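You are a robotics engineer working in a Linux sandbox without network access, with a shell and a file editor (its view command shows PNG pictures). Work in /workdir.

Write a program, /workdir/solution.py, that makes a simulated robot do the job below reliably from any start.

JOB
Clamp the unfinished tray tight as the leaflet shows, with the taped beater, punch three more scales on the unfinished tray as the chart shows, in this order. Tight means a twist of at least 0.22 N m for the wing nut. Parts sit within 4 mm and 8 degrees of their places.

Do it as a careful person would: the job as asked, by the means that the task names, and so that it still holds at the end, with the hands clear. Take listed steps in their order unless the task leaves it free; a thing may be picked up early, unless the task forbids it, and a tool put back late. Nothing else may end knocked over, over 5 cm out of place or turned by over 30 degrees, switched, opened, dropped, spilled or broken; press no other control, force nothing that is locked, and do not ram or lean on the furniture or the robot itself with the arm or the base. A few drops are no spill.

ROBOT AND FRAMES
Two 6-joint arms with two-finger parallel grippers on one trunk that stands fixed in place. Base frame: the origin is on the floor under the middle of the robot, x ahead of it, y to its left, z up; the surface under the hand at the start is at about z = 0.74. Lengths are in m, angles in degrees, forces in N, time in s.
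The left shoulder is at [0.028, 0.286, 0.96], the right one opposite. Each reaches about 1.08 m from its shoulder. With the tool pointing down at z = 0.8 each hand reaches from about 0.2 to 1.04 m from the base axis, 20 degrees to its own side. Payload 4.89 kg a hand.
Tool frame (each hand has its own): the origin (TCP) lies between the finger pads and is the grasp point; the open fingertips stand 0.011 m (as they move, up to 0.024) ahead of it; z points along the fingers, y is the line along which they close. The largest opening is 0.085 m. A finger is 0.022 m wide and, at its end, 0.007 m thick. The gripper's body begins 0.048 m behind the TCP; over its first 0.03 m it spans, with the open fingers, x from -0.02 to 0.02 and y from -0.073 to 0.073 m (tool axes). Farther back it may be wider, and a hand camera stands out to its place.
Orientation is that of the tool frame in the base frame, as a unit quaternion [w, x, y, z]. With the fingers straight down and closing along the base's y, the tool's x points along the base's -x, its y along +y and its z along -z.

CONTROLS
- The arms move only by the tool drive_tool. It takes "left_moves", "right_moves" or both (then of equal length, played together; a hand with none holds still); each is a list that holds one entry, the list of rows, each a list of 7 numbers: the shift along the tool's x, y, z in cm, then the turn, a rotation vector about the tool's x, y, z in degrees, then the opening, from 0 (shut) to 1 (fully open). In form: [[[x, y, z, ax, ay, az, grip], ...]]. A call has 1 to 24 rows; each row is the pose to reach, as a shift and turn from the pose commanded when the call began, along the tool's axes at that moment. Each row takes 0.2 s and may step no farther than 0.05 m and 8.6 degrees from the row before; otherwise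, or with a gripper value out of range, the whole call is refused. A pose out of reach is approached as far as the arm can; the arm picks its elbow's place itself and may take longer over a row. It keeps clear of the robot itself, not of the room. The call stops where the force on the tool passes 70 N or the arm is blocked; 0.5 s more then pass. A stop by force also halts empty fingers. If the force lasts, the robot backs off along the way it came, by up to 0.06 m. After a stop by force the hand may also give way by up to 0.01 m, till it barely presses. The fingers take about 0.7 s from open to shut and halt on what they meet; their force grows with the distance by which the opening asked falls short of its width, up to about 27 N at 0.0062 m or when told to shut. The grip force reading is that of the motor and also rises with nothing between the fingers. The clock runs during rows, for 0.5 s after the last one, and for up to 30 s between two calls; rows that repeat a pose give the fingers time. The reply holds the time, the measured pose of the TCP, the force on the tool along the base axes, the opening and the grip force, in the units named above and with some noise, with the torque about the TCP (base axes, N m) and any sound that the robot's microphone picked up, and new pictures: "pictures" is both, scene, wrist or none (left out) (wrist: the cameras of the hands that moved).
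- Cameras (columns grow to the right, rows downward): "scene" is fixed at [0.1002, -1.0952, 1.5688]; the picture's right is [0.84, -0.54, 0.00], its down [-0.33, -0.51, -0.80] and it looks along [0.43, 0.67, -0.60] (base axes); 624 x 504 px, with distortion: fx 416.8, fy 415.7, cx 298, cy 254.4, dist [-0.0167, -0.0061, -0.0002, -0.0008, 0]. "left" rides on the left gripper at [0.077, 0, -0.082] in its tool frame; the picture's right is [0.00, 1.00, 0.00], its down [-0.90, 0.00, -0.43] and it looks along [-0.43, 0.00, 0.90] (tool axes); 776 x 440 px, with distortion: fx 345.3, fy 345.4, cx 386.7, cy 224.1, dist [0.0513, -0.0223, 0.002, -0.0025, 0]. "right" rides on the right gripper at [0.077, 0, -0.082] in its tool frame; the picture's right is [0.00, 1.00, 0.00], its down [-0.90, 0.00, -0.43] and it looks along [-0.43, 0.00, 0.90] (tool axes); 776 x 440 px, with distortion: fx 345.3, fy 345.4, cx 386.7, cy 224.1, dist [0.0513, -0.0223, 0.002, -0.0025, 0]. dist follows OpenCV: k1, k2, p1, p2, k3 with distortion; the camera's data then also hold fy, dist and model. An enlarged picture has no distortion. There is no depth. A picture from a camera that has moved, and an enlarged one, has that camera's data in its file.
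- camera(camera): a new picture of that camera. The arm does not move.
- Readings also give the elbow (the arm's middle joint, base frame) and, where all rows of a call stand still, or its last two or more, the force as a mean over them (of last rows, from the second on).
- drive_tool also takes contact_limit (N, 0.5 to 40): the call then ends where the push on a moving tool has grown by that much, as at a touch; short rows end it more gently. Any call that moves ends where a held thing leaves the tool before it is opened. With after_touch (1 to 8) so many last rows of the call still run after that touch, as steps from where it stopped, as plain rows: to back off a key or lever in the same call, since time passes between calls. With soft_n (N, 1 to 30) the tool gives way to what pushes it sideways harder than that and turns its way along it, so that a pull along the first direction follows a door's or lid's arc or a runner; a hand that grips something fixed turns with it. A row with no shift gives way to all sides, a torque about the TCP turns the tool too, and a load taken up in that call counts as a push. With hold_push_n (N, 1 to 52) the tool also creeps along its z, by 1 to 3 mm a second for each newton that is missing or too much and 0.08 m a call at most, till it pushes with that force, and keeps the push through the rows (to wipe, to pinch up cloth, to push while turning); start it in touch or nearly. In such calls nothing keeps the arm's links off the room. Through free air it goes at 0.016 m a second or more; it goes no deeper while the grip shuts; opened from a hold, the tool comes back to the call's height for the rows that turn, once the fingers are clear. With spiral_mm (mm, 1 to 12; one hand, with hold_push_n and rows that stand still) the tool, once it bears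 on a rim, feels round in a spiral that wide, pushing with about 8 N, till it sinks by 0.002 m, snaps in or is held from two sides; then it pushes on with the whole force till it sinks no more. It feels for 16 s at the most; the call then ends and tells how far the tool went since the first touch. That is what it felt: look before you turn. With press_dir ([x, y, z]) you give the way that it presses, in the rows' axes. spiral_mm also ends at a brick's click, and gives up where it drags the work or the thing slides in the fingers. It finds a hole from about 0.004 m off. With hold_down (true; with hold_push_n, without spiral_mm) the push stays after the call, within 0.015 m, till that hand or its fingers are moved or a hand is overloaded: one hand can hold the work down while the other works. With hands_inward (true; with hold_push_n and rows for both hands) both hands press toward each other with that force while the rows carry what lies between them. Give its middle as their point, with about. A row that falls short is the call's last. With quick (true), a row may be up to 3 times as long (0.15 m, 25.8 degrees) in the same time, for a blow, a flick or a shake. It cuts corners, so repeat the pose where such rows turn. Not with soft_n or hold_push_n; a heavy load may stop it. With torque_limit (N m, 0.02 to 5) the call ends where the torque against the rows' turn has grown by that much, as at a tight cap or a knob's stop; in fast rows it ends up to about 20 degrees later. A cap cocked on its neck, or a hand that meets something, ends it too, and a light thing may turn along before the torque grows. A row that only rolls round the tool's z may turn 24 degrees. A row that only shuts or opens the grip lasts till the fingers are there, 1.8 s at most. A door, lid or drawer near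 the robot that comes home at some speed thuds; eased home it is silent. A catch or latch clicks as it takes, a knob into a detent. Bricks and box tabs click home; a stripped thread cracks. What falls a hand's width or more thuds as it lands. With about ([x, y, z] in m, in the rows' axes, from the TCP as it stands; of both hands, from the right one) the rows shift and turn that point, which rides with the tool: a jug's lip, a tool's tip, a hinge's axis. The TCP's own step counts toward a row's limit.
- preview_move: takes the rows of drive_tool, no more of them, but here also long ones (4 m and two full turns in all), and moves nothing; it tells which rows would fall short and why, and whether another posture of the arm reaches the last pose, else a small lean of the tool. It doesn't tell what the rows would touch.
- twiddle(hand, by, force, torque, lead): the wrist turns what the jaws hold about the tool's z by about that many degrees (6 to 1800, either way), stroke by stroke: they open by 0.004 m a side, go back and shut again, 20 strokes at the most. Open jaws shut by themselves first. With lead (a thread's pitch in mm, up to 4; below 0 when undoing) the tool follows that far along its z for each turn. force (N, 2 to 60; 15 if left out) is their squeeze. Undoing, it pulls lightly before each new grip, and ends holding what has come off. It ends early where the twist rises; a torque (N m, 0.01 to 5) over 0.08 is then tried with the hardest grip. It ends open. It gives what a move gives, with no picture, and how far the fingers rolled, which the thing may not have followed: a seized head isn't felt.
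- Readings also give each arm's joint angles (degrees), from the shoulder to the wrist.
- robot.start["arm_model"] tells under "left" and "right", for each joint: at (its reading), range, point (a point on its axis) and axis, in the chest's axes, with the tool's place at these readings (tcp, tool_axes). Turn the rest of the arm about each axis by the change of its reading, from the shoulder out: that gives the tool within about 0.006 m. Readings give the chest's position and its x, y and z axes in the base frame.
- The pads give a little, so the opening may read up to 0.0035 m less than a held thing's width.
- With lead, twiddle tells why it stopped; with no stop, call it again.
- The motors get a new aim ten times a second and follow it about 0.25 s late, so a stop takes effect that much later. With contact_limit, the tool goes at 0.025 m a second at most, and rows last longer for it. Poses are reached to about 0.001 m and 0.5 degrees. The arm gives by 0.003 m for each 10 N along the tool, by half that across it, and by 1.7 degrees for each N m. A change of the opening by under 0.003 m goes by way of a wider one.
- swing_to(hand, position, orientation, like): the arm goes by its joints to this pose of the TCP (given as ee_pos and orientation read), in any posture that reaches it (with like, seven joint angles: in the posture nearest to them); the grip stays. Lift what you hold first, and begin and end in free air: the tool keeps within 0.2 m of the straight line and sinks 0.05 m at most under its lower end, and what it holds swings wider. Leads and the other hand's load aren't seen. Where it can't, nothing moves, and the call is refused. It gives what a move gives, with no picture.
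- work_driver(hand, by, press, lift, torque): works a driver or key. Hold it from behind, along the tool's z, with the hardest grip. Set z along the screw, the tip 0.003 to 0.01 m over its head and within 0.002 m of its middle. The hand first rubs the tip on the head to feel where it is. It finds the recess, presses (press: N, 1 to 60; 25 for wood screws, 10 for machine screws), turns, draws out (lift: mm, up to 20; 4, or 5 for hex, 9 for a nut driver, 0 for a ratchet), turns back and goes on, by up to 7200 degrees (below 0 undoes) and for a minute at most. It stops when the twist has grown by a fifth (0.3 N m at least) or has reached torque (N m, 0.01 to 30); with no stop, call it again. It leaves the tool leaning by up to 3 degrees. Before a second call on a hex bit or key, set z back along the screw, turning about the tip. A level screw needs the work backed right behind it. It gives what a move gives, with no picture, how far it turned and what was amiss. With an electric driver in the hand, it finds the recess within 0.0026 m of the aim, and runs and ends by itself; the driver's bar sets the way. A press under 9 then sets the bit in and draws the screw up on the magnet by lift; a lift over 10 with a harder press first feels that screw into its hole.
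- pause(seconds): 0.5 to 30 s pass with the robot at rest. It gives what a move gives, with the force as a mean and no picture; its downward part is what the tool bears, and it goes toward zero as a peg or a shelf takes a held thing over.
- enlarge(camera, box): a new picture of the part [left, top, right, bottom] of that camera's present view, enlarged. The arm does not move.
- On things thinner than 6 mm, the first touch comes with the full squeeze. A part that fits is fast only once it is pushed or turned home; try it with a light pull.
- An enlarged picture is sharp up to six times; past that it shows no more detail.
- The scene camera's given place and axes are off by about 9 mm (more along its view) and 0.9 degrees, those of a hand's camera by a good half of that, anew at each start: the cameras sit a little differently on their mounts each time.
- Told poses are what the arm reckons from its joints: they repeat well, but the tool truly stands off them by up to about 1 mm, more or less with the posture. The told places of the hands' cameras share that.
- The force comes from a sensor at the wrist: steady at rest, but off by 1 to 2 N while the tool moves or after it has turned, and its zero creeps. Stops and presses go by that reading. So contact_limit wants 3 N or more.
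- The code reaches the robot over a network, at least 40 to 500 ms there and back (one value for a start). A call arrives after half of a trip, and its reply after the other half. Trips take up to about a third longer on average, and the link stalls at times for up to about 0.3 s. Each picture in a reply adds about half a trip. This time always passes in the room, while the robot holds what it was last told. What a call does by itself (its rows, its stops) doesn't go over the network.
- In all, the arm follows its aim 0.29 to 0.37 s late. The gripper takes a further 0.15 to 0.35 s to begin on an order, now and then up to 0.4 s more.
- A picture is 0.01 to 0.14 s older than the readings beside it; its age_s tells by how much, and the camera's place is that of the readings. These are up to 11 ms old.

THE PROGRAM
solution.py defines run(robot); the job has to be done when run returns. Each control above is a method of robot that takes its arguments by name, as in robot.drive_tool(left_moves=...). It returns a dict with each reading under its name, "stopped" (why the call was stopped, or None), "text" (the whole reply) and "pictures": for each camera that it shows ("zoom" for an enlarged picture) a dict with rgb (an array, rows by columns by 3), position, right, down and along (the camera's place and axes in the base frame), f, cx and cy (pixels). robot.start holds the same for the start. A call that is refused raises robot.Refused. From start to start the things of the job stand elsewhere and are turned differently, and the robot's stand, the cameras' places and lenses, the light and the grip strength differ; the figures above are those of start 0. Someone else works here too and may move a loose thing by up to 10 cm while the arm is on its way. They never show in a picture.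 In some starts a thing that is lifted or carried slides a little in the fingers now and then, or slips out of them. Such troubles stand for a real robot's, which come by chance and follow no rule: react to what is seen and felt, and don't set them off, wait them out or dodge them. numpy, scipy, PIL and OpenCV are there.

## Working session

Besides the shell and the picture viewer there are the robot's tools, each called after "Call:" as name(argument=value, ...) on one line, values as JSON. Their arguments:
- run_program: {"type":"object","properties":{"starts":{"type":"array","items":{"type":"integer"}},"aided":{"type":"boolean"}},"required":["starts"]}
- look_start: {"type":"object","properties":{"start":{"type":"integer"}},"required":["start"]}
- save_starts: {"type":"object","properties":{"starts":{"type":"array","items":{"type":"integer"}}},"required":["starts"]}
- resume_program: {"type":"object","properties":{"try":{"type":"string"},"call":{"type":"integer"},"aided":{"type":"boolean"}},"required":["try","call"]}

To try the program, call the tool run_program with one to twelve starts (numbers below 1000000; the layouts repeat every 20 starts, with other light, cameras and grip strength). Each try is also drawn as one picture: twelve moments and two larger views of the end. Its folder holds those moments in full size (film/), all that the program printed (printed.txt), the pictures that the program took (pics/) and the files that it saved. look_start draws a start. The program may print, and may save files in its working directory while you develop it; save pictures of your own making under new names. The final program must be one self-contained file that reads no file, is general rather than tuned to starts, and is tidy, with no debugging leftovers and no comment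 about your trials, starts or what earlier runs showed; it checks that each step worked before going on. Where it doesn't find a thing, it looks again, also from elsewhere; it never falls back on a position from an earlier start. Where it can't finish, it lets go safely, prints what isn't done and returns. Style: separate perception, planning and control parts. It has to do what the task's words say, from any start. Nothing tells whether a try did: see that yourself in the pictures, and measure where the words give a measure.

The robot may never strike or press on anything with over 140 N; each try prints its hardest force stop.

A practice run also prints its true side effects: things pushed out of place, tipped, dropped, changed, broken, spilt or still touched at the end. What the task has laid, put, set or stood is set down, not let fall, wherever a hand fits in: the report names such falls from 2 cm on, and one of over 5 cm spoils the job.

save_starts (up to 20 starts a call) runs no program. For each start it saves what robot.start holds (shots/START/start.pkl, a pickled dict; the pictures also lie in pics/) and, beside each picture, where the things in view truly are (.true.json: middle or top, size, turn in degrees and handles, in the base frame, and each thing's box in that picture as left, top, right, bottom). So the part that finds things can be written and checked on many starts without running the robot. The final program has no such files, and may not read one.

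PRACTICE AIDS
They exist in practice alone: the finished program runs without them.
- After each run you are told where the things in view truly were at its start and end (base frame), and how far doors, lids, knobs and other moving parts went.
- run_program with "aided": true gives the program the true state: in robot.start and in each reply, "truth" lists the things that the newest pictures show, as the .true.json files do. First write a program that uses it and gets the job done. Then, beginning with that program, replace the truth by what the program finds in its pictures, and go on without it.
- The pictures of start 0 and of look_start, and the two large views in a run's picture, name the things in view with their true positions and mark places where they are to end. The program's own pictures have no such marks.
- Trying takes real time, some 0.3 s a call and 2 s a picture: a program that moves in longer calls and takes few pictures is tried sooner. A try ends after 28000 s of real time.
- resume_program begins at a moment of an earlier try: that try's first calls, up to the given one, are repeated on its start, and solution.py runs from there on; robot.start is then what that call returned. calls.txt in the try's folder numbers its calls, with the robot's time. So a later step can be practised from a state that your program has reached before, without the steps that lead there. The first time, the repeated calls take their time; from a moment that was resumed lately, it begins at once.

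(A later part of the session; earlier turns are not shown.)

```bash
cd /workdir; cat src/b3_find.py src/b4_bench.py src/b5_read.py src/b6_cuts.py
```

```text
# ---- Finding things -------------------------------------------------------------------

NO_SPIN = np.array([1, 1, 1, 1, 1, 0])


def colour_map(views, colour, points):
    """The mean of a colour at the grid's points, over the views that show each."""
    total, count = 0.0, 0.0
    for view in views:
        pixels = view.project(points)
        clear = sample(view.clear, pixels)
        total, count = total + clear * sample(view.colour(colour), pixels), count + clear
    return total / np.maximum(count, 1)


def outline_kernel(solids, cell):
    """A filter that answers to colour just inside the solids' outline from above, and none outside."""
    half = int(max(np.abs(corners[:, :2]).max() for corners in solids) / cell) + 6
    body = np.zeros((2 * half + 1,) * 2, np.float32)
    for corners in solids:
        fill_hull(body, corners[:, :2] / cell + half, 1)
    disc = cv2.getStructuringElement(cv2.MORPH_ELLIPSE, (7, 7))
    inner, outer = body - cv2.erode(body, disc), cv2.dilate(body, disc) - body
    return inner / inner.sum() - outer / outer.sum()


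def guesses(kind, views, region, ground, vacant):
    """Rough poses, each way that the thing can lie, at which its main colour has the right outline."""
    grid, shape = Grid(*region, 0.002), SHAPES[kind]
    colour, heights = shape.solids[0][1], ground(grid.xy)
    for rest in RESTS.get(kind, [UPRIGHT]):
        solids = [moved(rest, corners) for corners, cue in shape.solids if cue == colour]
        middle = np.vstack(solids).mean(0)
        evidence = colour_map(views, colour, grid.points(heights + middle[2]))
        size = np.linalg.norm(np.vstack(solids) - middle, axis=1).max()
        yaws = [0] if kind in ROUND else np.arange(0, 180, 0.35 / size)
        answers = np.array([cv2.filter2D(evidence, -1, outline_kernel(
            [moved(turn(Z, yaw), corners - middle) for corners in solids], grid.cell),
            borderType=cv2.BORDER_CONSTANT) for yaw in yaws])
        peaks = answers.max(0)
        peaks[peaks > 0.06] *= vacant(grid.points(heights + middle[2])[peaks > 0.06])
        enough = max(0.061, 0.4 * peaks.max())
        for _ in range(8):
            _, peak, _, (column, row) = cv2.minMaxLoc(peaks)
            if peak < enough:
                break
            cv2.circle(peaks, (column, row), 14, 0, -1)
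            yaw = yaws[answers[:, row, column].argmax()]
            place = shift(grid.xy[row, column], heights[row, column])
            yield [place @ turn(Z, yaw + extra) @ shift(-middle[:2], 0) @ rest
                   for extra in ([0] if kind in ROUND else range(0, 360, 45))]


def best_views(views, kind, pose, count=6):
    """The views that show the most of a thing, the most steeply."""
    points = moved(pose, np.vstack([corners for corners, _ in SHAPES[kind].solids]))
    merits = [view.shows(points) * unit(place_of(view.pose) - place_of(pose))[2] for view in views]
    return [views[k] for k in np.argsort(merits)[::-1][:count] if merits[k] >= 0.5 * max(merits)]


def flat_ground(xy):
    return np.full(xy.shape[:-1], TABLE)


def find(kind, views, region=BENCH, ground=flat_ground, vacant=lambda points: True):
    """All places where such a thing may rest level on the ground: (likeness, pose), the best first."""
    shape, found = SHAPES[kind], []
    for poses in guesses(kind, views, region, ground, vacant):
        chosen = best_views(views, kind, poses[0])
        fitted = [fit(shape, pose, chosen[:3], (0.012, 0.006, 0.003)) for pose in poses]
        found += [(likeness(shape, pose, chosen), pose) for pose in fitted]
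    kept = []
    for score, pose in sorted(found, key=lambda entry: -entry[0]):
        if all(level_gap(middle_of(kind, pose), middle_of(kind, other)) > 0.024 for _, other in kept):
            kept.append((score, pose))
    return kept


def middle_of(kind, pose):
    corners = np.vstack([corners for corners, _ in SHAPES[kind].solids])
    return moved(pose, (corners.min(0) + corners.max(0)) / 2)


def line_map(view, point):
    """Thin bright lines, such as the chased ones near this point, from 0 to 1."""
    width = max(0.0005 / view.pixel_size(point), 0.8)
    level = np.log(view.rgb.mean(2) + 25)
    return np.clip(25 * (blur(level, width) - blur(level, 2.2 * width)), 0, 1) * view.clear


def field_scores(pose, views, turns):
    """How well the field of scales lies on bright lines, with the tray turned by each of these angles."""
    points = np.array([moved(pose @ turn(Z, angle), np.vstack(FIELD)) for angle in turns])
    hits, seen = 0.0, 30.0
    for view in views:
        pixels = view.project(points)
        hits = hits + sample(line_map(view, place_of(pose)), pixels).sum(1)
        seen = seen + sample(view.clear, pixels).sum(1)
    return hits / seen


def settle_tray(pose, views, freedom=LEVEL):
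    """From a pose that is nearly right: how clearly the field of scales fits, and the pose where it does."""
    pose = fit(SHAPES["chasing"], pose, views, (0.0015, 0.001), freedom)
    score, *beside = field_scores(pose, views, (0, -3, -2, 2, 3))
    return float((score - np.mean(beside)) / (np.mean(beside) + 0.15)), pose


def fit_tray(pose, views, freedom=LEVEL, turn_range=180):
    """The same from a rough pose: by the rim first, then by the rings, then by the field."""
    pose = fit(SHAPES["tray"], pose, views, (0.012, 0.006, 0.004, 0.003), freedom * NO_SPIN)
    pose = fit(SHAPES["rings"], pose, views, (0.0015,), LEVEL * NO_SPIN)
    turns = np.arange(-turn_range, turn_range, 0.5)
    return settle_tray(pose @ turn(Z, turns[field_scores(pose, views, turns).argmax()]), views, freedom)


def map_table(views, grid):
    """Where the table top is, and where something that is not wood hides it in every view."""
    wood, seen = np.zeros((2, *grid.xy.shape[:2]), bool)
    for view in views:
        pixels = view.project(grid.points(TABLE))
        clear = sample(view.clear, pixels) > 0.99
        wood |= clear & (sample(blur(view.colour("wood"), 1.5), pixels) > 0.6)
        seen |= clear
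    mostly = blur(colour_map(views, "wood", grid.points(TABLE)), 1.0) > 0.7
    mostly = cv2.morphologyEx(mostly.astype(np.uint8), cv2.MORPH_OPEN, np.ones((5, 5)))
    top = np.zeros(wood.shape, np.uint8)
    fill_hull(top, max(cv2.findContours(mostly, cv2.RETR_EXTERNAL, cv2.CHAIN_APPROX_SIMPLE)[0],
                       key=cv2.contourArea)[:, 0], 1)
    return top > 0, seen & ~wood


# ---- What is known of the bench -------------------------------------------------------

BULKS = {"pad": (PAD_OUTER, PAD_OUTER, PAD_TOP), "tray": (TRAY_RADIUS, TRAY_RADIUS, TRAY_TOP),
         "strap": (*STRAP_HALF, STRAP_TOP), "nut": (NUT_SPAN / 2, 0.0105, NUT_TOP),
         "beater": (*BEATER_HALF, BEATER_TOP), "punch": (SLEEVE_RADIUS, SLEEVE_RADIUS, PUNCH_LENGTH)}
CARD_HEIGHT = 0.28


def lattice(spans, counts):
    return box(*[np.linspace(*span, count) for span, count in zip(spans, counts)])


def as_balls(points):
    return np.c_[points, np.zeros(len(points))]


def moved_balls(pose, balls):
    return np.c_[moved(pose, balls[:, :3]), balls[:, 3]]


class Thing:
    """A loose thing: where it was at first, and where it was last seen."""

    def __init__(self, kind, pose):
        self.kind, self.home, self.pose = kind, pose, pose
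        self.held = self.lost = False
        half_x, half_y, height = BULKS[kind]
        if kind in ROUND:
            self.skin = lathe(*itertools.product(np.linspace(0.02, half_x, 8), (0, height)), count=40)
        else:
            self.skin = lattice(((-half_x, half_x), (-half_y, half_y), (0, height)), (15, 3, 5))

    def middle(self):
        return moved(self.pose, BULKS[self.kind][2] / 2 * Z)

    def is_standing(self):
        return self.kind == "punch" and tilt_of(self.pose) < 20


class Bench:
    """What is known of the bench: the table, the board with its fittings, the loose things, the wall."""

    def __init__(self, board, grid, top):
        self.board, self.grid = board, grid
        self.studs = [board @ shift(0, side * STUD_Y, STUD_TOP) for side in (1, -1)]
        self.block = None
        self.things = []
        self.inland = cv2.distanceTransform(np.pad(top, 1).astype(np.uint8), cv2.DIST_L2, 5)[1:-1, 1:-1]
        self.fronts = np.full(len(top), grid.xy[0, -1, 0])

    def all(self, kind):
        return [thing for thing in self.things if thing.kind == kind]

    def one(self, kind):
        return self.all(kind)[0]

    def after(self, changes):
        """The bench as it will be once these things are at other poses (None: in the hand)."""
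        future = copy.copy(self)
        future.things = [thing for thing in self.things if thing not in changes]
        future.things += [Thing(thing.kind, pose) for thing, pose in changes.items() if pose is not None]
        return future

    def from_edge(self, points):
        """How far these points are inside the table's edge."""
        return map_coordinates(self.inland.T, self.grid.cells(np.atleast_2d(points)).T, order=1) * self.grid.cell

    def note_tall_things(self, hidden):
        """Behind the board, whatever hides the table and is not a known thing is a card or the wall."""
        points = self.grid.points(TABLE + 0.005).reshape(-1, 3)
        unknown = (self.gaps(points) > 0.03) & (points[:, 0] > self.board[0, 3] + 0.2)
        tall = cv2.morphologyEx((hidden & unknown.reshape(hidden.shape)).astype(np.uint8),
                                cv2.MORPH_OPEN, np.ones((5, 5)))
        on_table = self.inland.max(1) * self.grid.cell > 0.04
        fronts = np.where(tall > 0, self.grid.xy[..., 0], self.fronts[:, None]).min(1)
        wall = np.percentile(fronts[on_table], 60)
        self.fronts = minimum_filter1d(np.where(on_table, np.minimum(fronts, wall), wall), 9)

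    def front(self, y):
        return np.interp(y, self.grid.xy[:, 0, 1], self.fronts)

    def blocks(self, without=()):
        """All that stands on the table: (pose, half length, half width, height, whether round)."""
        blocks = [(self.board, *BOARD_HALF, BOARD_TOP, False)]
        blocks += [(self.board @ turn(Z, angle) @ shift(0.102, 0, 0), 0.008, 0.008, BOARD_TOP + 0.016, False)
                   for angle in (45, 135, 225, 315)]
        for side in (1, -1):
            blocks += [(self.board @ shift(0, side * STUD_Y, 0), 0.008, 0.008, STUD_TOP, True),
                       (self.board @ shift(0, side * HEEL_Y, 0), 0.019, 0.011, HEEL_TOP, False)]
        if self.block is not None:
            blocks.append((self.block, BLOCK_HALF, BLOCK_HALF, BLOCK_TOP, False))
        return blocks + [(thing.pose, *BULKS[thing.kind], thing.kind in ROUND)
                         for thing in self.things if not thing.held and thing not in without]

    def gaps(self, points, without=(), height_gain=1.0):
        """Each point's distance from the nearest thing on the table, below zero inside one."""
        least = np.full(len(points), np.inf)
        for pose, half_x, half_y, height, is_round in self.blocks(without):
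            x, y, z = ((points - pose[:3, 3]) @ pose[:3, :3]).T
            sides = (np.hypot(x, y) - half_x, 0 * y - half_y) if is_round else (abs(x) - half_x, abs(y) - half_y)
            beyond = np.array([*sides, (abs(z - height / 2) - height / 2) * height_gain])
            outside = np.sqrt((np.maximum(beyond, 0) ** 2).sum(0))
            least = np.minimum(least, outside + np.minimum(beyond.max(0), 0))
        return least

    def room(self, balls, without=()):
        """The least room round these balls. Heights are sure, so room under a point counts fourfold."""
        (x, y, z), radii = balls[:, :3].T, balls[:, 3]
        gain = np.where(radii > 0, 1.0, 4.0)
        card = np.maximum(self.front(y) - x, z - TABLE - CARD_HEIGHT)
        rooms = [(z - TABLE) * gain, card, self.fronts.max() - x, self.gaps(balls[:, :3], without, gain)]
        return float((np.min(rooms, 0) - radii).min())

    def vacant(self, points, without=()):
        """Which of these points are over the table and in no known thing."""
        flat = [thing for thing in self.things if thing.kind in ROUND or thing.lost]
        return ((points[:, 2] > self.ground(points[:, :2], without)) & (self.from_edge(points) > 0)
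                & (self.gaps(points, (*flat, *without)) > 0) & (points[:, 0] < self.front(points[:, 1])))

    def ground(self, xy, without=()):
        """The height of what a thing would lie on at these places."""
        points = np.concatenate([xy, np.zeros_like(xy[..., :1])], -1)
        on_board = (abs(moved(inverse(self.board), points)[..., :2]) < BOARD_HALF).all(-1)
        heights = TABLE + BOARD_TOP * on_board
        for thing in self.things:
            if thing.kind in ROUND and not thing.held and thing not in without:
                radius = np.linalg.norm(xy - thing.pose[:2, 3], axis=-1)
                inner, top = (0, tray_height(radius)) if thing.kind == "tray" else (PAD_INNER, PAD_TOP)
                covered = (radius >= inner) & (radius < BULKS[thing.kind][0])
                heights = np.maximum(heights, covered * (thing.pose[2, 3] + top))
        return heights


# ---- Reading the bench ----------------------------------------------------------------

COUNTS = {"tray": 1, "pad": 1, "beater": 1, "strap": 2, "nut": 2}
COARSE, FINE = (0.012, 0.006, 0.003), (0.0015, 0.001)


def best(fits):
    """The best of these pairs of a score and a pose."""
    return max(fits, key=lambda entry: entry[0])


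def candidates(bench, thing, views, region):
    """Where in this region a thing may lie: on the table, on the board, or on a round thing."""
    feet = ring(0.06, 0, 6)[:, :2] if thing.kind in ROUND else [0]

    def ground(xy):
        return np.max([bench.ground(xy + foot, (thing,)) for foot in feet], 0)

    found = find(thing.kind, views, region, ground, lambda points: bench.vacant(points, (thing,)))
    return [entry for entry in found if entry[0] > 0.12]


def read_bench(views):
    """The bench as the survey shows it. A thing that does not show is marked as lost."""
    boards, punches = find("board", views), find("standing punch", views)
    if not boards or not punches or boards[0][0] < 0.35:
        return None
    board, grid = boards[0][1], Grid(*BENCH, 0.005)
    top, hidden = map_table(views, grid)
    bench = Bench(shift(place_of(board)) @ turn(Z, wrap(yaw_of(board), 180)), grid, top)
    bench.block = shift(punches[0][1][:2, 3], TABLE) @ turn(Z, yaw_of(bench.board))
    bench.things.append(Thing("punch", raised(bench.block, HOLE_FLOOR)))
    for kind, count in COUNTS.items():
        if kind == "strap":
            bench.note_tall_things(hidden)
        least = 0.15 if kind == "tray" else 0.3
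        poses = [pose for score, pose in find(kind, views, vacant=bench.vacant) if score > least]
        for k in range(count):
            thing = Thing(kind, poses[k] if k < len(poses) else board)
            thing.lost = k >= len(poses)
            if kind == "tray":
                thing.pose = fit_tray(thing.pose, best_views(views, kind, thing.pose, 3))[1]
            bench.things.append(thing)
    return bench


def locate_studs(studs, sightings, mount, far=0.47):
    """The studs' places, and the mount turned about a far point so that the near views agree too."""
    terms, offsets = [], []
    for k, (stud, views) in enumerate(zip(studs, sightings)):
        for view in views:
            seen = fit(SHAPES["stud"], stud, [view], (0.003, 0.0015, 0.0008), np.array([0.003, 0.003, 0, 0, 0, 0]))
            terms.append(np.c_[np.eye(2, 4, 2 * k), view.tool[:2, :2]])
            offsets.append((seen - stud)[:2, 3])
    *errors, bias = np.linalg.lstsq(np.vstack(terms), np.hstack(offsets), rcond=None)[0].reshape(3, 2)
    nudge = np.cross(Z, bias @ CAMERA[:2, :3]) / (far - sightings[0][0].depth(place_of(studs[0])))
    return ([shift(error, 0) @ stud for error, stud in zip(errors, studs)],
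            mount @ screw(np.r_[far * Z, nudge]) @ shift(-far * Z))


def refit(kind, pose, views, freedom=LEVEL):
    """A thing's exact pose near the believed one, and how well it fits there."""
    if kind == "tray":
        return fit_tray(pose, views, freedom)
    if kind == "punch" and tilt_of(pose) < 20:
        kind, freedom = "standing punch", LEVEL * NO_SPIN
    pose = fit(SHAPES[kind], pose, views, COARSE + FINE, freedom)
    return likeness(SHAPES[kind], pose, views), pose


def recheck(kind, pose, view):
    """The same from a hand that is about to grasp. That sees the tray too flatly to measure it anew."""
    return (1.6 * settle_tray(pose, [view])[0], pose) if kind == "tray" else refit(kind, pose, [view])


def examine(bench, thing, guess, views):
    """From close views, how a thing lies at a guessed place: level in one of its ways, or leaning."""
    middle, size = middle_of(thing.kind, guess)[:2], max(BULKS[thing.kind]) + 0.04
    if not views:
        return 0.0, guess
    starts = [guess] + [pose for _, pose in candidates(bench, thing, views, (middle - size, middle + size))[:1]]
    level = best(refit(thing.kind, start, views) for start in starts)
    leaning = refit(thing.kind, fit(SHAPES[thing.kind], level[1], views, (size / 5, size / 8), FREE), views, FREE)
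    return leaning if leaning[0] > level[0] + 0.03 and not is_near(level[1], leaning[1], 0.002, 3) else level


def refit_held(kind, pose, view):
    """A held thing's pose. It can slide along the pads and turn between them; a wide one also sags."""
    shape = SHAPES[kind]
    sag = 0.05 if kind == "pad" else 0
    slid = fit(shape, pose, [view], COARSE + FINE, np.array([0.01, 0.001, 0.01, sag, 0.2, 0]), view.tool)
    kept = fit(shape, pose, [view], FINE, np.array([0.001, 0.001, 0, 0, 0, 0]))
    return slid if likeness(shape, slid, [view]) > likeness(shape, kept, [view]) + 0.05 else kept


def wing_pose(pose, view):
    """The pose of a nut on its stud, however its wings stand, and how well it fits."""
    spin = np.array([0.001, 0.001, 0, 0, 0, 0.5])
    return best(refit("nut", pose @ turn(Z, yaw), [view], spin) for yaw in range(0, 180, 30))


# ---- The punch on the tray, and its cuts ----------------------------------------------

SHIFT_ONLY = np.array([0.003, 0.003, 0, 0, 0, 0])


def tie_to_tray(view, tray):
    """Shift a view so that the chasing shows exactly where the tray is believed to be."""
    seen = fit(SHAPES["chasing"], tray, [view], (0.0025, 0.0015, 0.0008), SHIFT_ONLY)
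    view.pose = tray @ inverse(seen) @ view.pose


def locate_punch(pose, view, holder, floor=None):
    """How well the held punch fits the other hand's view, and its pose. floor: the height that its tip is on."""
    shape, between_pads = SHAPES["punch"], np.array([0.01, 0, 0.01, 0, 0.2, 0])
    fits = [fit(shape, pose, [view], reaches, between_pads, holder) for reaches in (COARSE + FINE, (0.003, *FINE))]
    score, pose = best((likeness(shape, pose, [view]), pose) for pose in fits)
    if floor is not None:
        ray = place_of(pose) - place_of(view.pose)
        pose = shift(ray * (floor - pose[2, 3]) / ray[2]) @ pose
    return score, pose


def cut_share(view, slot):
    return 1.0
```

```bash
cd /workdir; cat src/c0_kin.py src/c2_plan.py src/d0_hand.py
```

```text
# ======================================================================================
# Planning
# ======================================================================================


class Arm:
    """The build of one arm: where its links are, and what its joints read, for a tool pose."""

    UPPER, FORE, SIDE_STEP, WRIST_STEP, WRIST_TO_TOOL = 0.425, 0.392, 0.134, 0.100, 0.242

    def __init__(self, side, start):
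        model = start["arm_model"][side]
        self.sign = 1 if side == "right" else -1
        self.base = np.add(model["point"][0], start["chest position"])
        self.ranges = np.delete(np.array(model["range"]), 2, axis=0)

    def posture(self, pose):
        """Joint angles and links (end, end, radius), or None where the pose is out of reach."""
        wrist = moved(pose, -self.WRIST_TO_TOOL * Z)
        if level_gap(wrist, self.base) < self.SIDE_STEP + 0.05:
            return None
        offset = np.degrees(np.arcsin(self.SIDE_STEP / level_gap(wrist, self.base)))
        swing = bearing(wrist - self.base) - self.sign * offset
        ahead, side = heading(swing), self.sign * heading(swing + 90)
        tool_x, tool_z = pose[:3, 0], pose[:3, 2]
        step = unit(np.cross(tool_z, self.sign * side))
        knuckle = wrist - self.WRIST_STEP * step
        cuff = knuckle - self.SIDE_STEP * side
        out, up = (cuff - self.base) @ ahead, cuff[2] - self.base[2]
        fold = (out ** 2 + up ** 2 - self.UPPER ** 2 - self.FORE ** 2) / (2 * self.UPPER * self.FORE)
        if abs(fold) >= 1:
            return None
        bend = np.arccos(fold)
        lift = np.arctan2(out, up) - np.arctan2(self.FORE * np.sin(bend), self.UPPER + self.FORE * fold)
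        pitch = lift + bend + np.arctan2(step[2], step @ ahead)
        roll = self.sign * np.arctan2(step @ pose[:3, 1], -step @ tool_x)
        joints = np.r_[self.sign * swing, np.degrees([lift, bend, pitch, np.arccos(tool_z @ side), roll])]
        elbow = self.base + self.UPPER * (np.sin(lift) * ahead + np.cos(lift) * Z)
        links = [(self.base + 0.138 * side, elbow + 0.138 * side, 0.062), (elbow, cuff, 0.045),
                 (cuff - 0.02 * side, knuckle, 0.048), (knuckle - 0.025 * step, wrist, 0.048),
                 (wrist - 0.025 * tool_z, wrist + 0.09 * tool_z, 0.045)]
        return joints, links

    def slack(self, pose):
        """How far the nearest joint is from its limit, or the wrist or elbow from lying straight."""
        posture = self.posture(pose)
        if posture is None:
            return -1.0
        joints = posture[0]
        limits = np.minimum(joints - self.ranges[:, 0], self.ranges[:, 1] - joints)
        return min(limits.min() - 6, joints[2] - 15, joints[4] - 18, 162 - joints[4])

    def balls(self, pose):
        """The forearm and wrist as balls (x, y, z, radius)."""
        return np.vstack([np.c_[np.linspace(a, b, 6), np.full(6, radius)]
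                          for a, b, radius in self.posture(pose)[1][1:]])

    def own_room(self, pose, balls):
        """The least room between these balls and the arm's own upper arm, its foot, and the deck under it."""
        a, b, radius = self.posture(pose)[1][0]
        spine = np.vstack([np.linspace(a, b, 10), np.linspace(self.base, self.base - 0.2 * Z, 5)])
        to_arm = np.linalg.norm(balls[:, None, :3] - spine, axis=2).min(1) - radius - 0.015
        to_deck = (balls[:, :3] - self.base - (0.11, np.inf, -0.16)).max(1)
        return (np.minimum(to_arm, to_deck) - balls[:, 3]).min()

    def attitude(self, pose):
        """The tool's lean (two angles) and its yaw, counted so that the wrist never winds past its stop."""
        lean = unit(np.cross(-Z, pose[:3, 2])) * (180 - tilt_of(pose))
        yaw = yaw_of(turn(lean, -1) @ pose @ DOWN)
        posture = self.posture(pose)
        wound = 0.0 if posture is None else self.sign * (posture[0][0] - posture[0][5])
        return np.r_[moved(turn(Z, -yaw), lean)[:2], wound + wrap(yaw - wound)]

    def glide(self, start, goal, step=0.04, centre=0 * Z):
        """Poses from start to goal, eased in and out, with the tool's point centre on a straight line."""
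        first, change = self.attitude(start), self.attitude(goal) - self.attitude(start)
        origin, line = moved(start, centre), moved(goal, centre) - moved(start, centre)
        swing = np.linalg.norm(change[:2]) + abs(change[2])
        length = np.linalg.norm(line) + np.radians(swing) * np.linalg.norm(centre)
        count = int(np.ceil(max(length / step, swing / min(7.5, 3 + 120 * step))))
        poses = []
        for share in (np.arange(count) + 0.5) / count if count > 1 else ():
            lean_x, lean_y, yaw = first + share * change
            poses.append(shift(origin + share * line) @ turn(Z, yaw) @ turn([lean_x, lean_y, 0], 1)
                         @ DOWN @ shift(-centre))
        return poses + [goal]


# ---- Routes ---------------------------------------------------------------------------

TRAVEL_ROOM = 0.02


def hand_balls(opening):
    """Fingers, camera, plug and wrist as points and balls (x, y, z, radius) in the tool's frame."""
    half, tip = opening / 2, tip_reach(opening)
    stations = (-0.07, tip - 0.047, tip - 0.006, tip)
    points = [lattice(((0.03, 0.093), (-0.013, 0.013), (-0.108, -0.082)), (6, 3, 3)),
              lattice(((-0.055, -0.03), (-0.02, 0.02), (-0.11, -0.07)), (3, 4, 4)), ring(0.0375, -0.085)]
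    for z in tip - np.array([0, 6, 11, 17, 23, 29, 38, 47, 57, 68, 80, 92, 110]) / 1000:
        wide = np.interp(z, stations, (0.02, 0.0145, 0.011, 0.011))
        outer = np.interp(z, stations, (0.063 + 0.22 * half, half + 0.0315, half + 0.0135, half + 0.008))
        finger = lattice(((-wide, wide), (half if z > -0.046 else 0.007, outer), (z, z)), (4, 5, 1))
        points += [finger, finger * [1, -1, 1]]
    return np.vstack([as_balls(np.vstack(points)), (0, 0, -0.12, 0.0375)])


def room_at(bench, arm, pose, balls, without=(), sink=0.0):
    """The least room round the arm and these balls of the tool; below zero if the pose is out of reach."""
    if arm.slack(pose) < 0:
        return -1.0
    placed = moved_balls(pose, balls)
    whole = np.vstack([placed, arm.balls(pose)]) - [0, 0, sink, 0]
    return min(bench.room(whole, without), arm.own_room(pose, placed[::4]))


def plan_route(bench, arm, start, goal, balls, centre=0 * Z):
    """Way points to the goal: up, across at the lowest height that is clear, and down. None if none."""
    def clear(poses):
        return all(room_at(bench, arm, pose, balls, sink=0.015) > TRAVEL_ROOM for pose in poses)

    def detour(ends, outward, straighten):
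        poses = arm.glide(*ends, centre=centre)
        middle = poses[(len(poses) - 1) // 2]
        if straighten:
            middle = hand_pose(place_of(middle), arm.attitude(middle)[2])
        return [ends[0], shift(outward * heading(bearing(place_of(middle) - arm.base))) @ middle, ends[1]]

    lowest = min(start[2, 3], goal[2, 3])
    for straighten, outward in itertools.product((False,) if centre.any() else (False, True), (0, 0.1, 0.2, -0.1)):
        for level in np.arange(lowest, max(lowest + 0.1, TABLE + 0.42), 0.025):
            way = [raised(end, max(0.0, level - end[2, 3])) for end in (start, goal)]
            if not clear(way):
                continue
            way = detour(way, outward, straighten) if outward or straighten else way
            poses = [pose for a, b in zip(way, way[1:]) for pose in arm.glide(a, b, 0.025, centre)]
            if min(map(arm.slack, poses)) >= 0 and clear(poses[::4]) and clear(poses):
                return way + [goal]
    return None


# ---- Grasps ---------------------------------------------------------------------------

Grasp = namedtuple("Grasp", "pose width opening cost give", defaults=(0, 0.006))
SMALL = ("strap", "nut", "punch")

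# Pinches as (point, closing axis, width): those to work with, and makeshift ones to lay a thing aside.
PINCHES = {
    "pad": [(0.066 * way + PAD_TOP / 2 * Z, way, 0.051) for way in heading(np.arange(0.0, 360, 45))],
    "strap": [(STRAP_TOP / 2 * Z, Y, 0.024)],
    "nut": [(0.021 * Z, X, 0.0455)],
    "beater": [(BEATER_TOP / 2 * Z - 0.02 * X, Y, 0.047)],
    "punch": [(0.058 * Z, Y, 0.0122)],
}
MAKESHIFTS = {
    "strap": [(STRAP_TOP / 2 * Z, X, 0.066)] + [(STRAP_TOP / 2 * Z + x * X, Y, 0.024) for x in (-0.024, 0.024)],
    "nut": [(0.027 * Z + x * X, Y, 0.0056) for x in (-0.021, 0.021)] + [(0.008 * Z, Y, 0.019)],
    "beater": [(BEATER_TOP / 2 * Z + x * X, unit(Y + slope * Z), 0.047 + 0.02 * abs(slope))
               for x in (0.02, -0.01, 0.05) for slope in (0, -0.25, 0.25)]
              + [(BEATER_TOP / 2 * Z + 0.02 * X, Z, 0.030)],
}


def pinch_pose(point, closing, lean, width, floor):
    """The tool pose that pinches this point from above, with the fingertips just off the floor."""
    along = moved(turn(closing, lean), unit(closing * closing[2] - Z))
    pose = np.eye(4)
    pose[:3, :3] = np.c_[np.cross(closing, along), closing, along]
    corner = 0.011 * abs(pose[2, 0]) + width / 2 * abs(closing[2])
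    depth = min(0.015, (point[2] - floor - 0.0025 - corner) / -along[2])
    return shift(point + (depth - tip_reach(width)) * along) @ pose


def grasps(thing, makeshift=False):
    """The ways to take hold of a thing as it lies, each with the tool's pose in the thing's frame."""
    if thing.kind == "tray":
        for angle, roll in itertools.product(np.arange(0.0, 360, 10), (90, -90)):
            rim = hand_pose(0.150 * heading(angle) + 0.036 * Z, angle + 180, 58) @ turn(Z, roll)
            yield Grasp(rim @ shift(0, 0, 0.0125), 0.006, 0.017)
        return
    floor = moved(thing.pose, thing.skin)[:, 2].min()
    most = 30 if makeshift else 10 if thing.kind == "beater" else 20
    leans = range(-most, most + 1, 10) if tilt_of(thing.pose) < 20 else range(-60, 61, 5)
    pinches = [(*pinch, 0) for pinch in PINCHES[thing.kind]]
    pinches += [(*pinch, 5) for pinch in MAKESHIFTS.get(thing.kind, ()) if makeshift]
    for (point, axis, width, cost), flip in itertools.product(pinches, (1, -1)):
        closing = flip * thing.pose[:3, :3] @ axis
        if abs(closing[2]) > 0.7 or (thing.kind == "beater" and flip < 0 and not makeshift):
            continue
        for lean in leans:
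            pose = inverse(thing.pose) @ pinch_pose(moved(thing.pose, point), closing, lean, width, floor)
            yield Grasp(pose, width, min(width + 0.018, FULL_OPENING), cost)
            yield Grasp(pose, width, width + 0.008, cost + 2)
    if makeshift and thing.kind in SMALL:
        yield from loose_grasps(thing, floor)


def loose_grasps(thing, floor):
    """Grasps from any side, for a small part in a tight place. It turns as the fingers shut on it."""
    for closing, lean in itertools.product(heading(np.arange(0.0, 360, 15)), (0, 20, 35, 50, 62)):
        span = min(np.ptp(moved(thing.pose, thing.skin) @ closing), FULL_OPENING)
        pose = inverse(thing.pose) @ pinch_pose(thing.middle(), closing, lean, 0.012, floor)
        if span + 0.008 <= FULL_OPENING:
            yield Grasp(pose, span, span + 0.008, 15, span)


def backed(pose, distance):
    """A grasp drawn back out of its grip, as nearly upward as the fingers allow."""
    closing = pose[:3, 1]
    return shift(distance * unit(Z - closing * closing[2])) @ pose


def strain(arm, pose):
    """How awkward a pose is for the arm: much lean, a wound wrist, joints near their limits."""
    slack = min(arm.slack(pose), arm.slack(raised(backed(pose, 0.05), 0.05)))
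    if slack < 1:
        return np.inf
    return (180 - tilt_of(pose)) / 10 + max(0.0, 20 - slack) / 6 + abs(arm.posture(pose)[0][5]) / 120


def lane(pose):
    """The way from a grasp to free air."""
    poses = [backed(pose, distance) for distance in (0, 0.015, 0.03, 0.055)]
    return poses + [raised(poses[-1], 0.025), raised(poses[-1], 0.05)]


def lane_room(bench, arm, grasp, place, thing):
    """The least room round the open hand on its lane, with the thing at this place."""
    least, balls = np.inf, hand_balls(grasp.opening)
    for pose in lane(place @ grasp.pose):
        least = min(least, room_at(bench, arm, pose, balls, (thing,)))
        if least < 0:
            break
    return least


def comes_free(bench, thing, grasp):
    """Whether a small part that is drawn out along the lane gets past all that is over it."""
    skin = moved_balls(inverse(grasp.pose), as_balls(thing.skin))
    return all(bench.room(moved_balls(pose, skin), (thing,)) > 0.001 for pose in lane(thing.pose @ grasp.pose)[3:])


def plan_transfer(bench, arm, thing, goals, makeshift=False):
    """The easiest grasp that serves to take a thing and to set it at one of the goals: (grasp, goal)."""
    options, rooms = [], {}

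    def room(grasp, place):
        if (id(grasp), id(place)) not in rooms:
            rooms[id(grasp), id(place)] = lane_room(bench, arm, grasp, place, thing)
        return rooms[id(grasp), id(place)]

    for grasp in list(grasps(thing, makeshift)):
        cost = grasp.cost + strain(arm, thing.pose @ grasp.pose)
        if cost < np.inf and room(grasp, thing.pose) > 0:
            if thing.kind not in SMALL or comes_free(bench, thing, grasp):
                options += [(cost + strain(arm, goal @ grasp.pose) + apart(thing.pose, goal)[1] / 180, grasp, goal)
                            for goal in goals]
    options = sorted((option for option in options if option[0] < np.inf), key=lambda option: option[0])
    for wanted, extra_cost in ((0.008, 4), (0.004, np.inf), (0.0015, np.inf if makeshift else 0)):
        for cost, grasp, goal in options:
            if cost - options[0][0] < extra_cost and room(grasp, thing.pose) > wanted < room(grasp, goal):
                if plan_carry(bench, arm, thing, grasp, goal):
                    return grasp, goal
                rooms[id(grasp), id(goal)] = -1.0
    return None


def loaded_balls(thing, hold, width):
    return np.vstack([hand_balls(width), as_balls(moved(hold, thing.skin))])


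def plan_carry(bench, arm, thing, grasp, goal):
    hold = inverse(grasp.pose)
    return plan_route(bench.after({thing: None}), arm, thing.pose @ grasp.pose, goal @ grasp.pose,
                      loaded_balls(thing, hold, grasp.width), place_of(hold))


def any_yaw(pose, step=30):
    return [pose @ turn(Z, yaw) for yaw in range(0, 360, step)]


def free_spots(benches, thing):
    """Places on the table near a thing that have room all round it on each of these benches."""
    spots = Grid(*BENCH, 0.03).points(TABLE).reshape(-1, 3)
    size = BULKS[thing.kind][0]
    free = benches[0].from_edge(spots) > size + 0.04
    for bench, height in itertools.product(benches, (0.005, 0.06)):
        free &= bench.gaps(spots + height * Z, (thing,)) > size + 0.045
        free &= spots[:, 0] < bench.fronts.min() - size - 0.06
    return [shift(spot) for spot in sorted(spots[free], key=lambda spot: level_gap(spot, thing.middle()))]


def aside_goals(benches, thing, upright):
    """Poses on free spots of the table for a thing, either set upright or lying as it does."""
    lying = np.eye(4) if upright else shift(-thing.middle()) @ thing.pose
    lying = raised(lying, -moved(lying, thing.skin)[:, 2].min())
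    yaws = (-45, 0, 45) if upright and thing.kind == "beater" else range(0, 360, 45)
    return [spot @ turn(Z, yaw) @ lying for spot in free_spots(benches, thing)[:27:13] for yaw in yaws]


def spots_near(bench, thing, pose):
    """This place on the table and places up to 3 cm beside it, as far as they are free."""
    spots = [pose @ shift(0, offset, 0) for offset in (0, 0.01, -0.01, 0.02, -0.02, 0.03, -0.03)]
    return [spot for spot in spots if bench.from_edge(place_of(spot))[0] > 0.015
            and bench.gaps(moved(spot, thing.skin), (thing,)).min() > -0.003]


def entry_height(bench, thing, goal):
    """How far over its goal a thing is still well clear of all that it has to pass on its way down."""
    skin = moved_balls(goal, as_balls(thing.skin))
    heights = np.arange(0.008, 0.2, 0.003)
    return next((height for height in heights if bench.room(skin + [0, 0, height, 0], (thing,)) > 0.02), 0.2)


def viewpoints(target, distance, yaw):
    """Tool poses from which the hand's camera looks at the target from about this side."""
    for extra, pitch in itertools.product((0, 25, -25), (25, 10, 40, -10)):
        yield hand_pose(target, yaw + extra, pitch - 25.5) @ shift(-moved(CAMERA, distance * Z))


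def search_places(bench, thing):
    """Where to look for a lost thing: under its last known place, then over the rest of the table."""
    last = np.r_[thing.middle()[:2], TABLE]
    places = Grid(bench.board[:2, 3] - (0.08, 0.9), bench.board[:2, 3] + (0.3, 0.3), 0.28).points(TABLE)
    return [last] + sorted((place for place in places.reshape(-1, 3) if bench.from_edge(place)[0] > 0.05),
                           key=lambda place: level_gap(place, last))


# ======================================================================================
# Control
# ======================================================================================


class Trouble(Exception):
    """A step did not go as it should; it may be tried again."""


class Hand:
    """One arm, with its gripper and its camera."""

    def __init__(self, robot, side, readings):
        self.robot, self.side, self.readings = robot, side, readings
        self.arm = Arm(side, robot.start)
        self.opening = FULL_OPENING
        self.mount = self.wood = None
        self.load = self.hold = self.held_width = None

    def reading(self, name):
        return np.array(self.readings[f"{self.side}_{name}"], float)

    @property
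    def pose(self):
        pose = shift(self.reading("ee_pos"))
        pose[:3, :3] = Rotation.from_quat(np.roll(self.reading("orientation"), -1)).as_matrix()
        return pose

    @property
    def width(self):
        return float(self.reading("width"))

    def drive(self, changes, openings=None, **options):
        """One call through these changes of the present pose. Tells whether something stopped it."""
        rows = [[float(value) for value in (*100 * place_of(change), *turn_of(change), opening / FULL_OPENING)]
                for change, opening in zip(changes, openings or itertools.repeat(self.opening))]
        try:
            self.readings.update(self.robot.drive_tool(**{f"{self.side}_moves": [rows]}, **options))
        except self.robot.Refused as refusal:
            raise Trouble(f"a move was refused: {refusal}") from refusal
        if self.load:
            self.check_load()
        return bool(self.readings["stopped"])

    def check_load(self):
        thing = self.load
        thing.pose = self.pose @ self.hold
        if "left the tool" in (self.readings["stopped"] or ""):
            self.readings.update(self.robot.pause(seconds=1.0), stopped="slip")
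        if self.width < 0.0012:
            self.forget_load(lost=True)
            raise Trouble(f"the {thing.kind} slipped out of the fingers")
        if self.width < self.held_width - 0.005:
            self.held_width = self.width
            raise Trouble(f"the {thing.kind} has turned in the fingers")

    def follow(self, poses, **options):
        for first in range(0, len(poses), 22):
            here = inverse(self.pose)
            if self.drive([here @ pose for pose in poses[first:first + 22]], **options):
                return True
        return False

    def move(self, *way, step=0.04):
        """Go through free air by these way points."""
        centre = place_of(self.hold) if self.load else 0 * Z
        step = min(step, 0.03) if self.load else step
        poses = []
        for start, goal in zip((self.pose, *way), way):
            poses += self.arm.glide(start, goal, step, centre)
        if self.follow(poses + [way[-1]]):
            raise Trouble(f"the {self.side} hand was stopped on its way")
        if not is_near(self.pose, way[-1], 0.01, 4):
            raise Trouble(f"the {self.side} hand fell short of its goal")

    def touch(self, goal, force=5.0, step=0.0025):
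        """Feel the way to the goal. Tells whether the tool met something."""
        return self.follow(self.arm.glide(self.pose, goal, step) + [goal], contact_limit=force)

    def grip(self, opening):
        self.opening = opening
        self.drive([np.eye(4)])

    def take_load(self, thing, hold):
        self.load, self.hold, self.held_width, thing.held = thing, hold, self.width, True

    def forget_load(self, lost=False):
        self.load.held, self.load.lost, self.load = False, lost, None

    def view(self, point=None, radius=None):
        """A picture from this hand's camera: all of it, or enlarged to this radius round a point."""
        if point is None:
            picture = self.robot.camera(camera=self.side)["pictures"][self.side]
        else:
            whole = self.robot.start["pictures"][self.side]
            size = np.array(whole["rgb"].shape[1::-1])
            x, y, depth = moved(inverse(self.pose @ CAMERA @ self.mount), point)
            half = size * np.clip(whole["f"] * radius / depth / size[1], 1 / 12, 1 / 2)
            middle = np.clip(whole["f"] * np.array([x, y]) / depth + (whole["cx"], whole["cy"]), half, size - half)
            corners = [int(value) for value in (*middle - half, *middle + half)]
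            picture = self.robot.enlarge(camera=self.side, box=corners)["pictures"]["zoom"]
        return View(picture, self.reading("ee_pos"), self.width, self.mount, self.wood)
```

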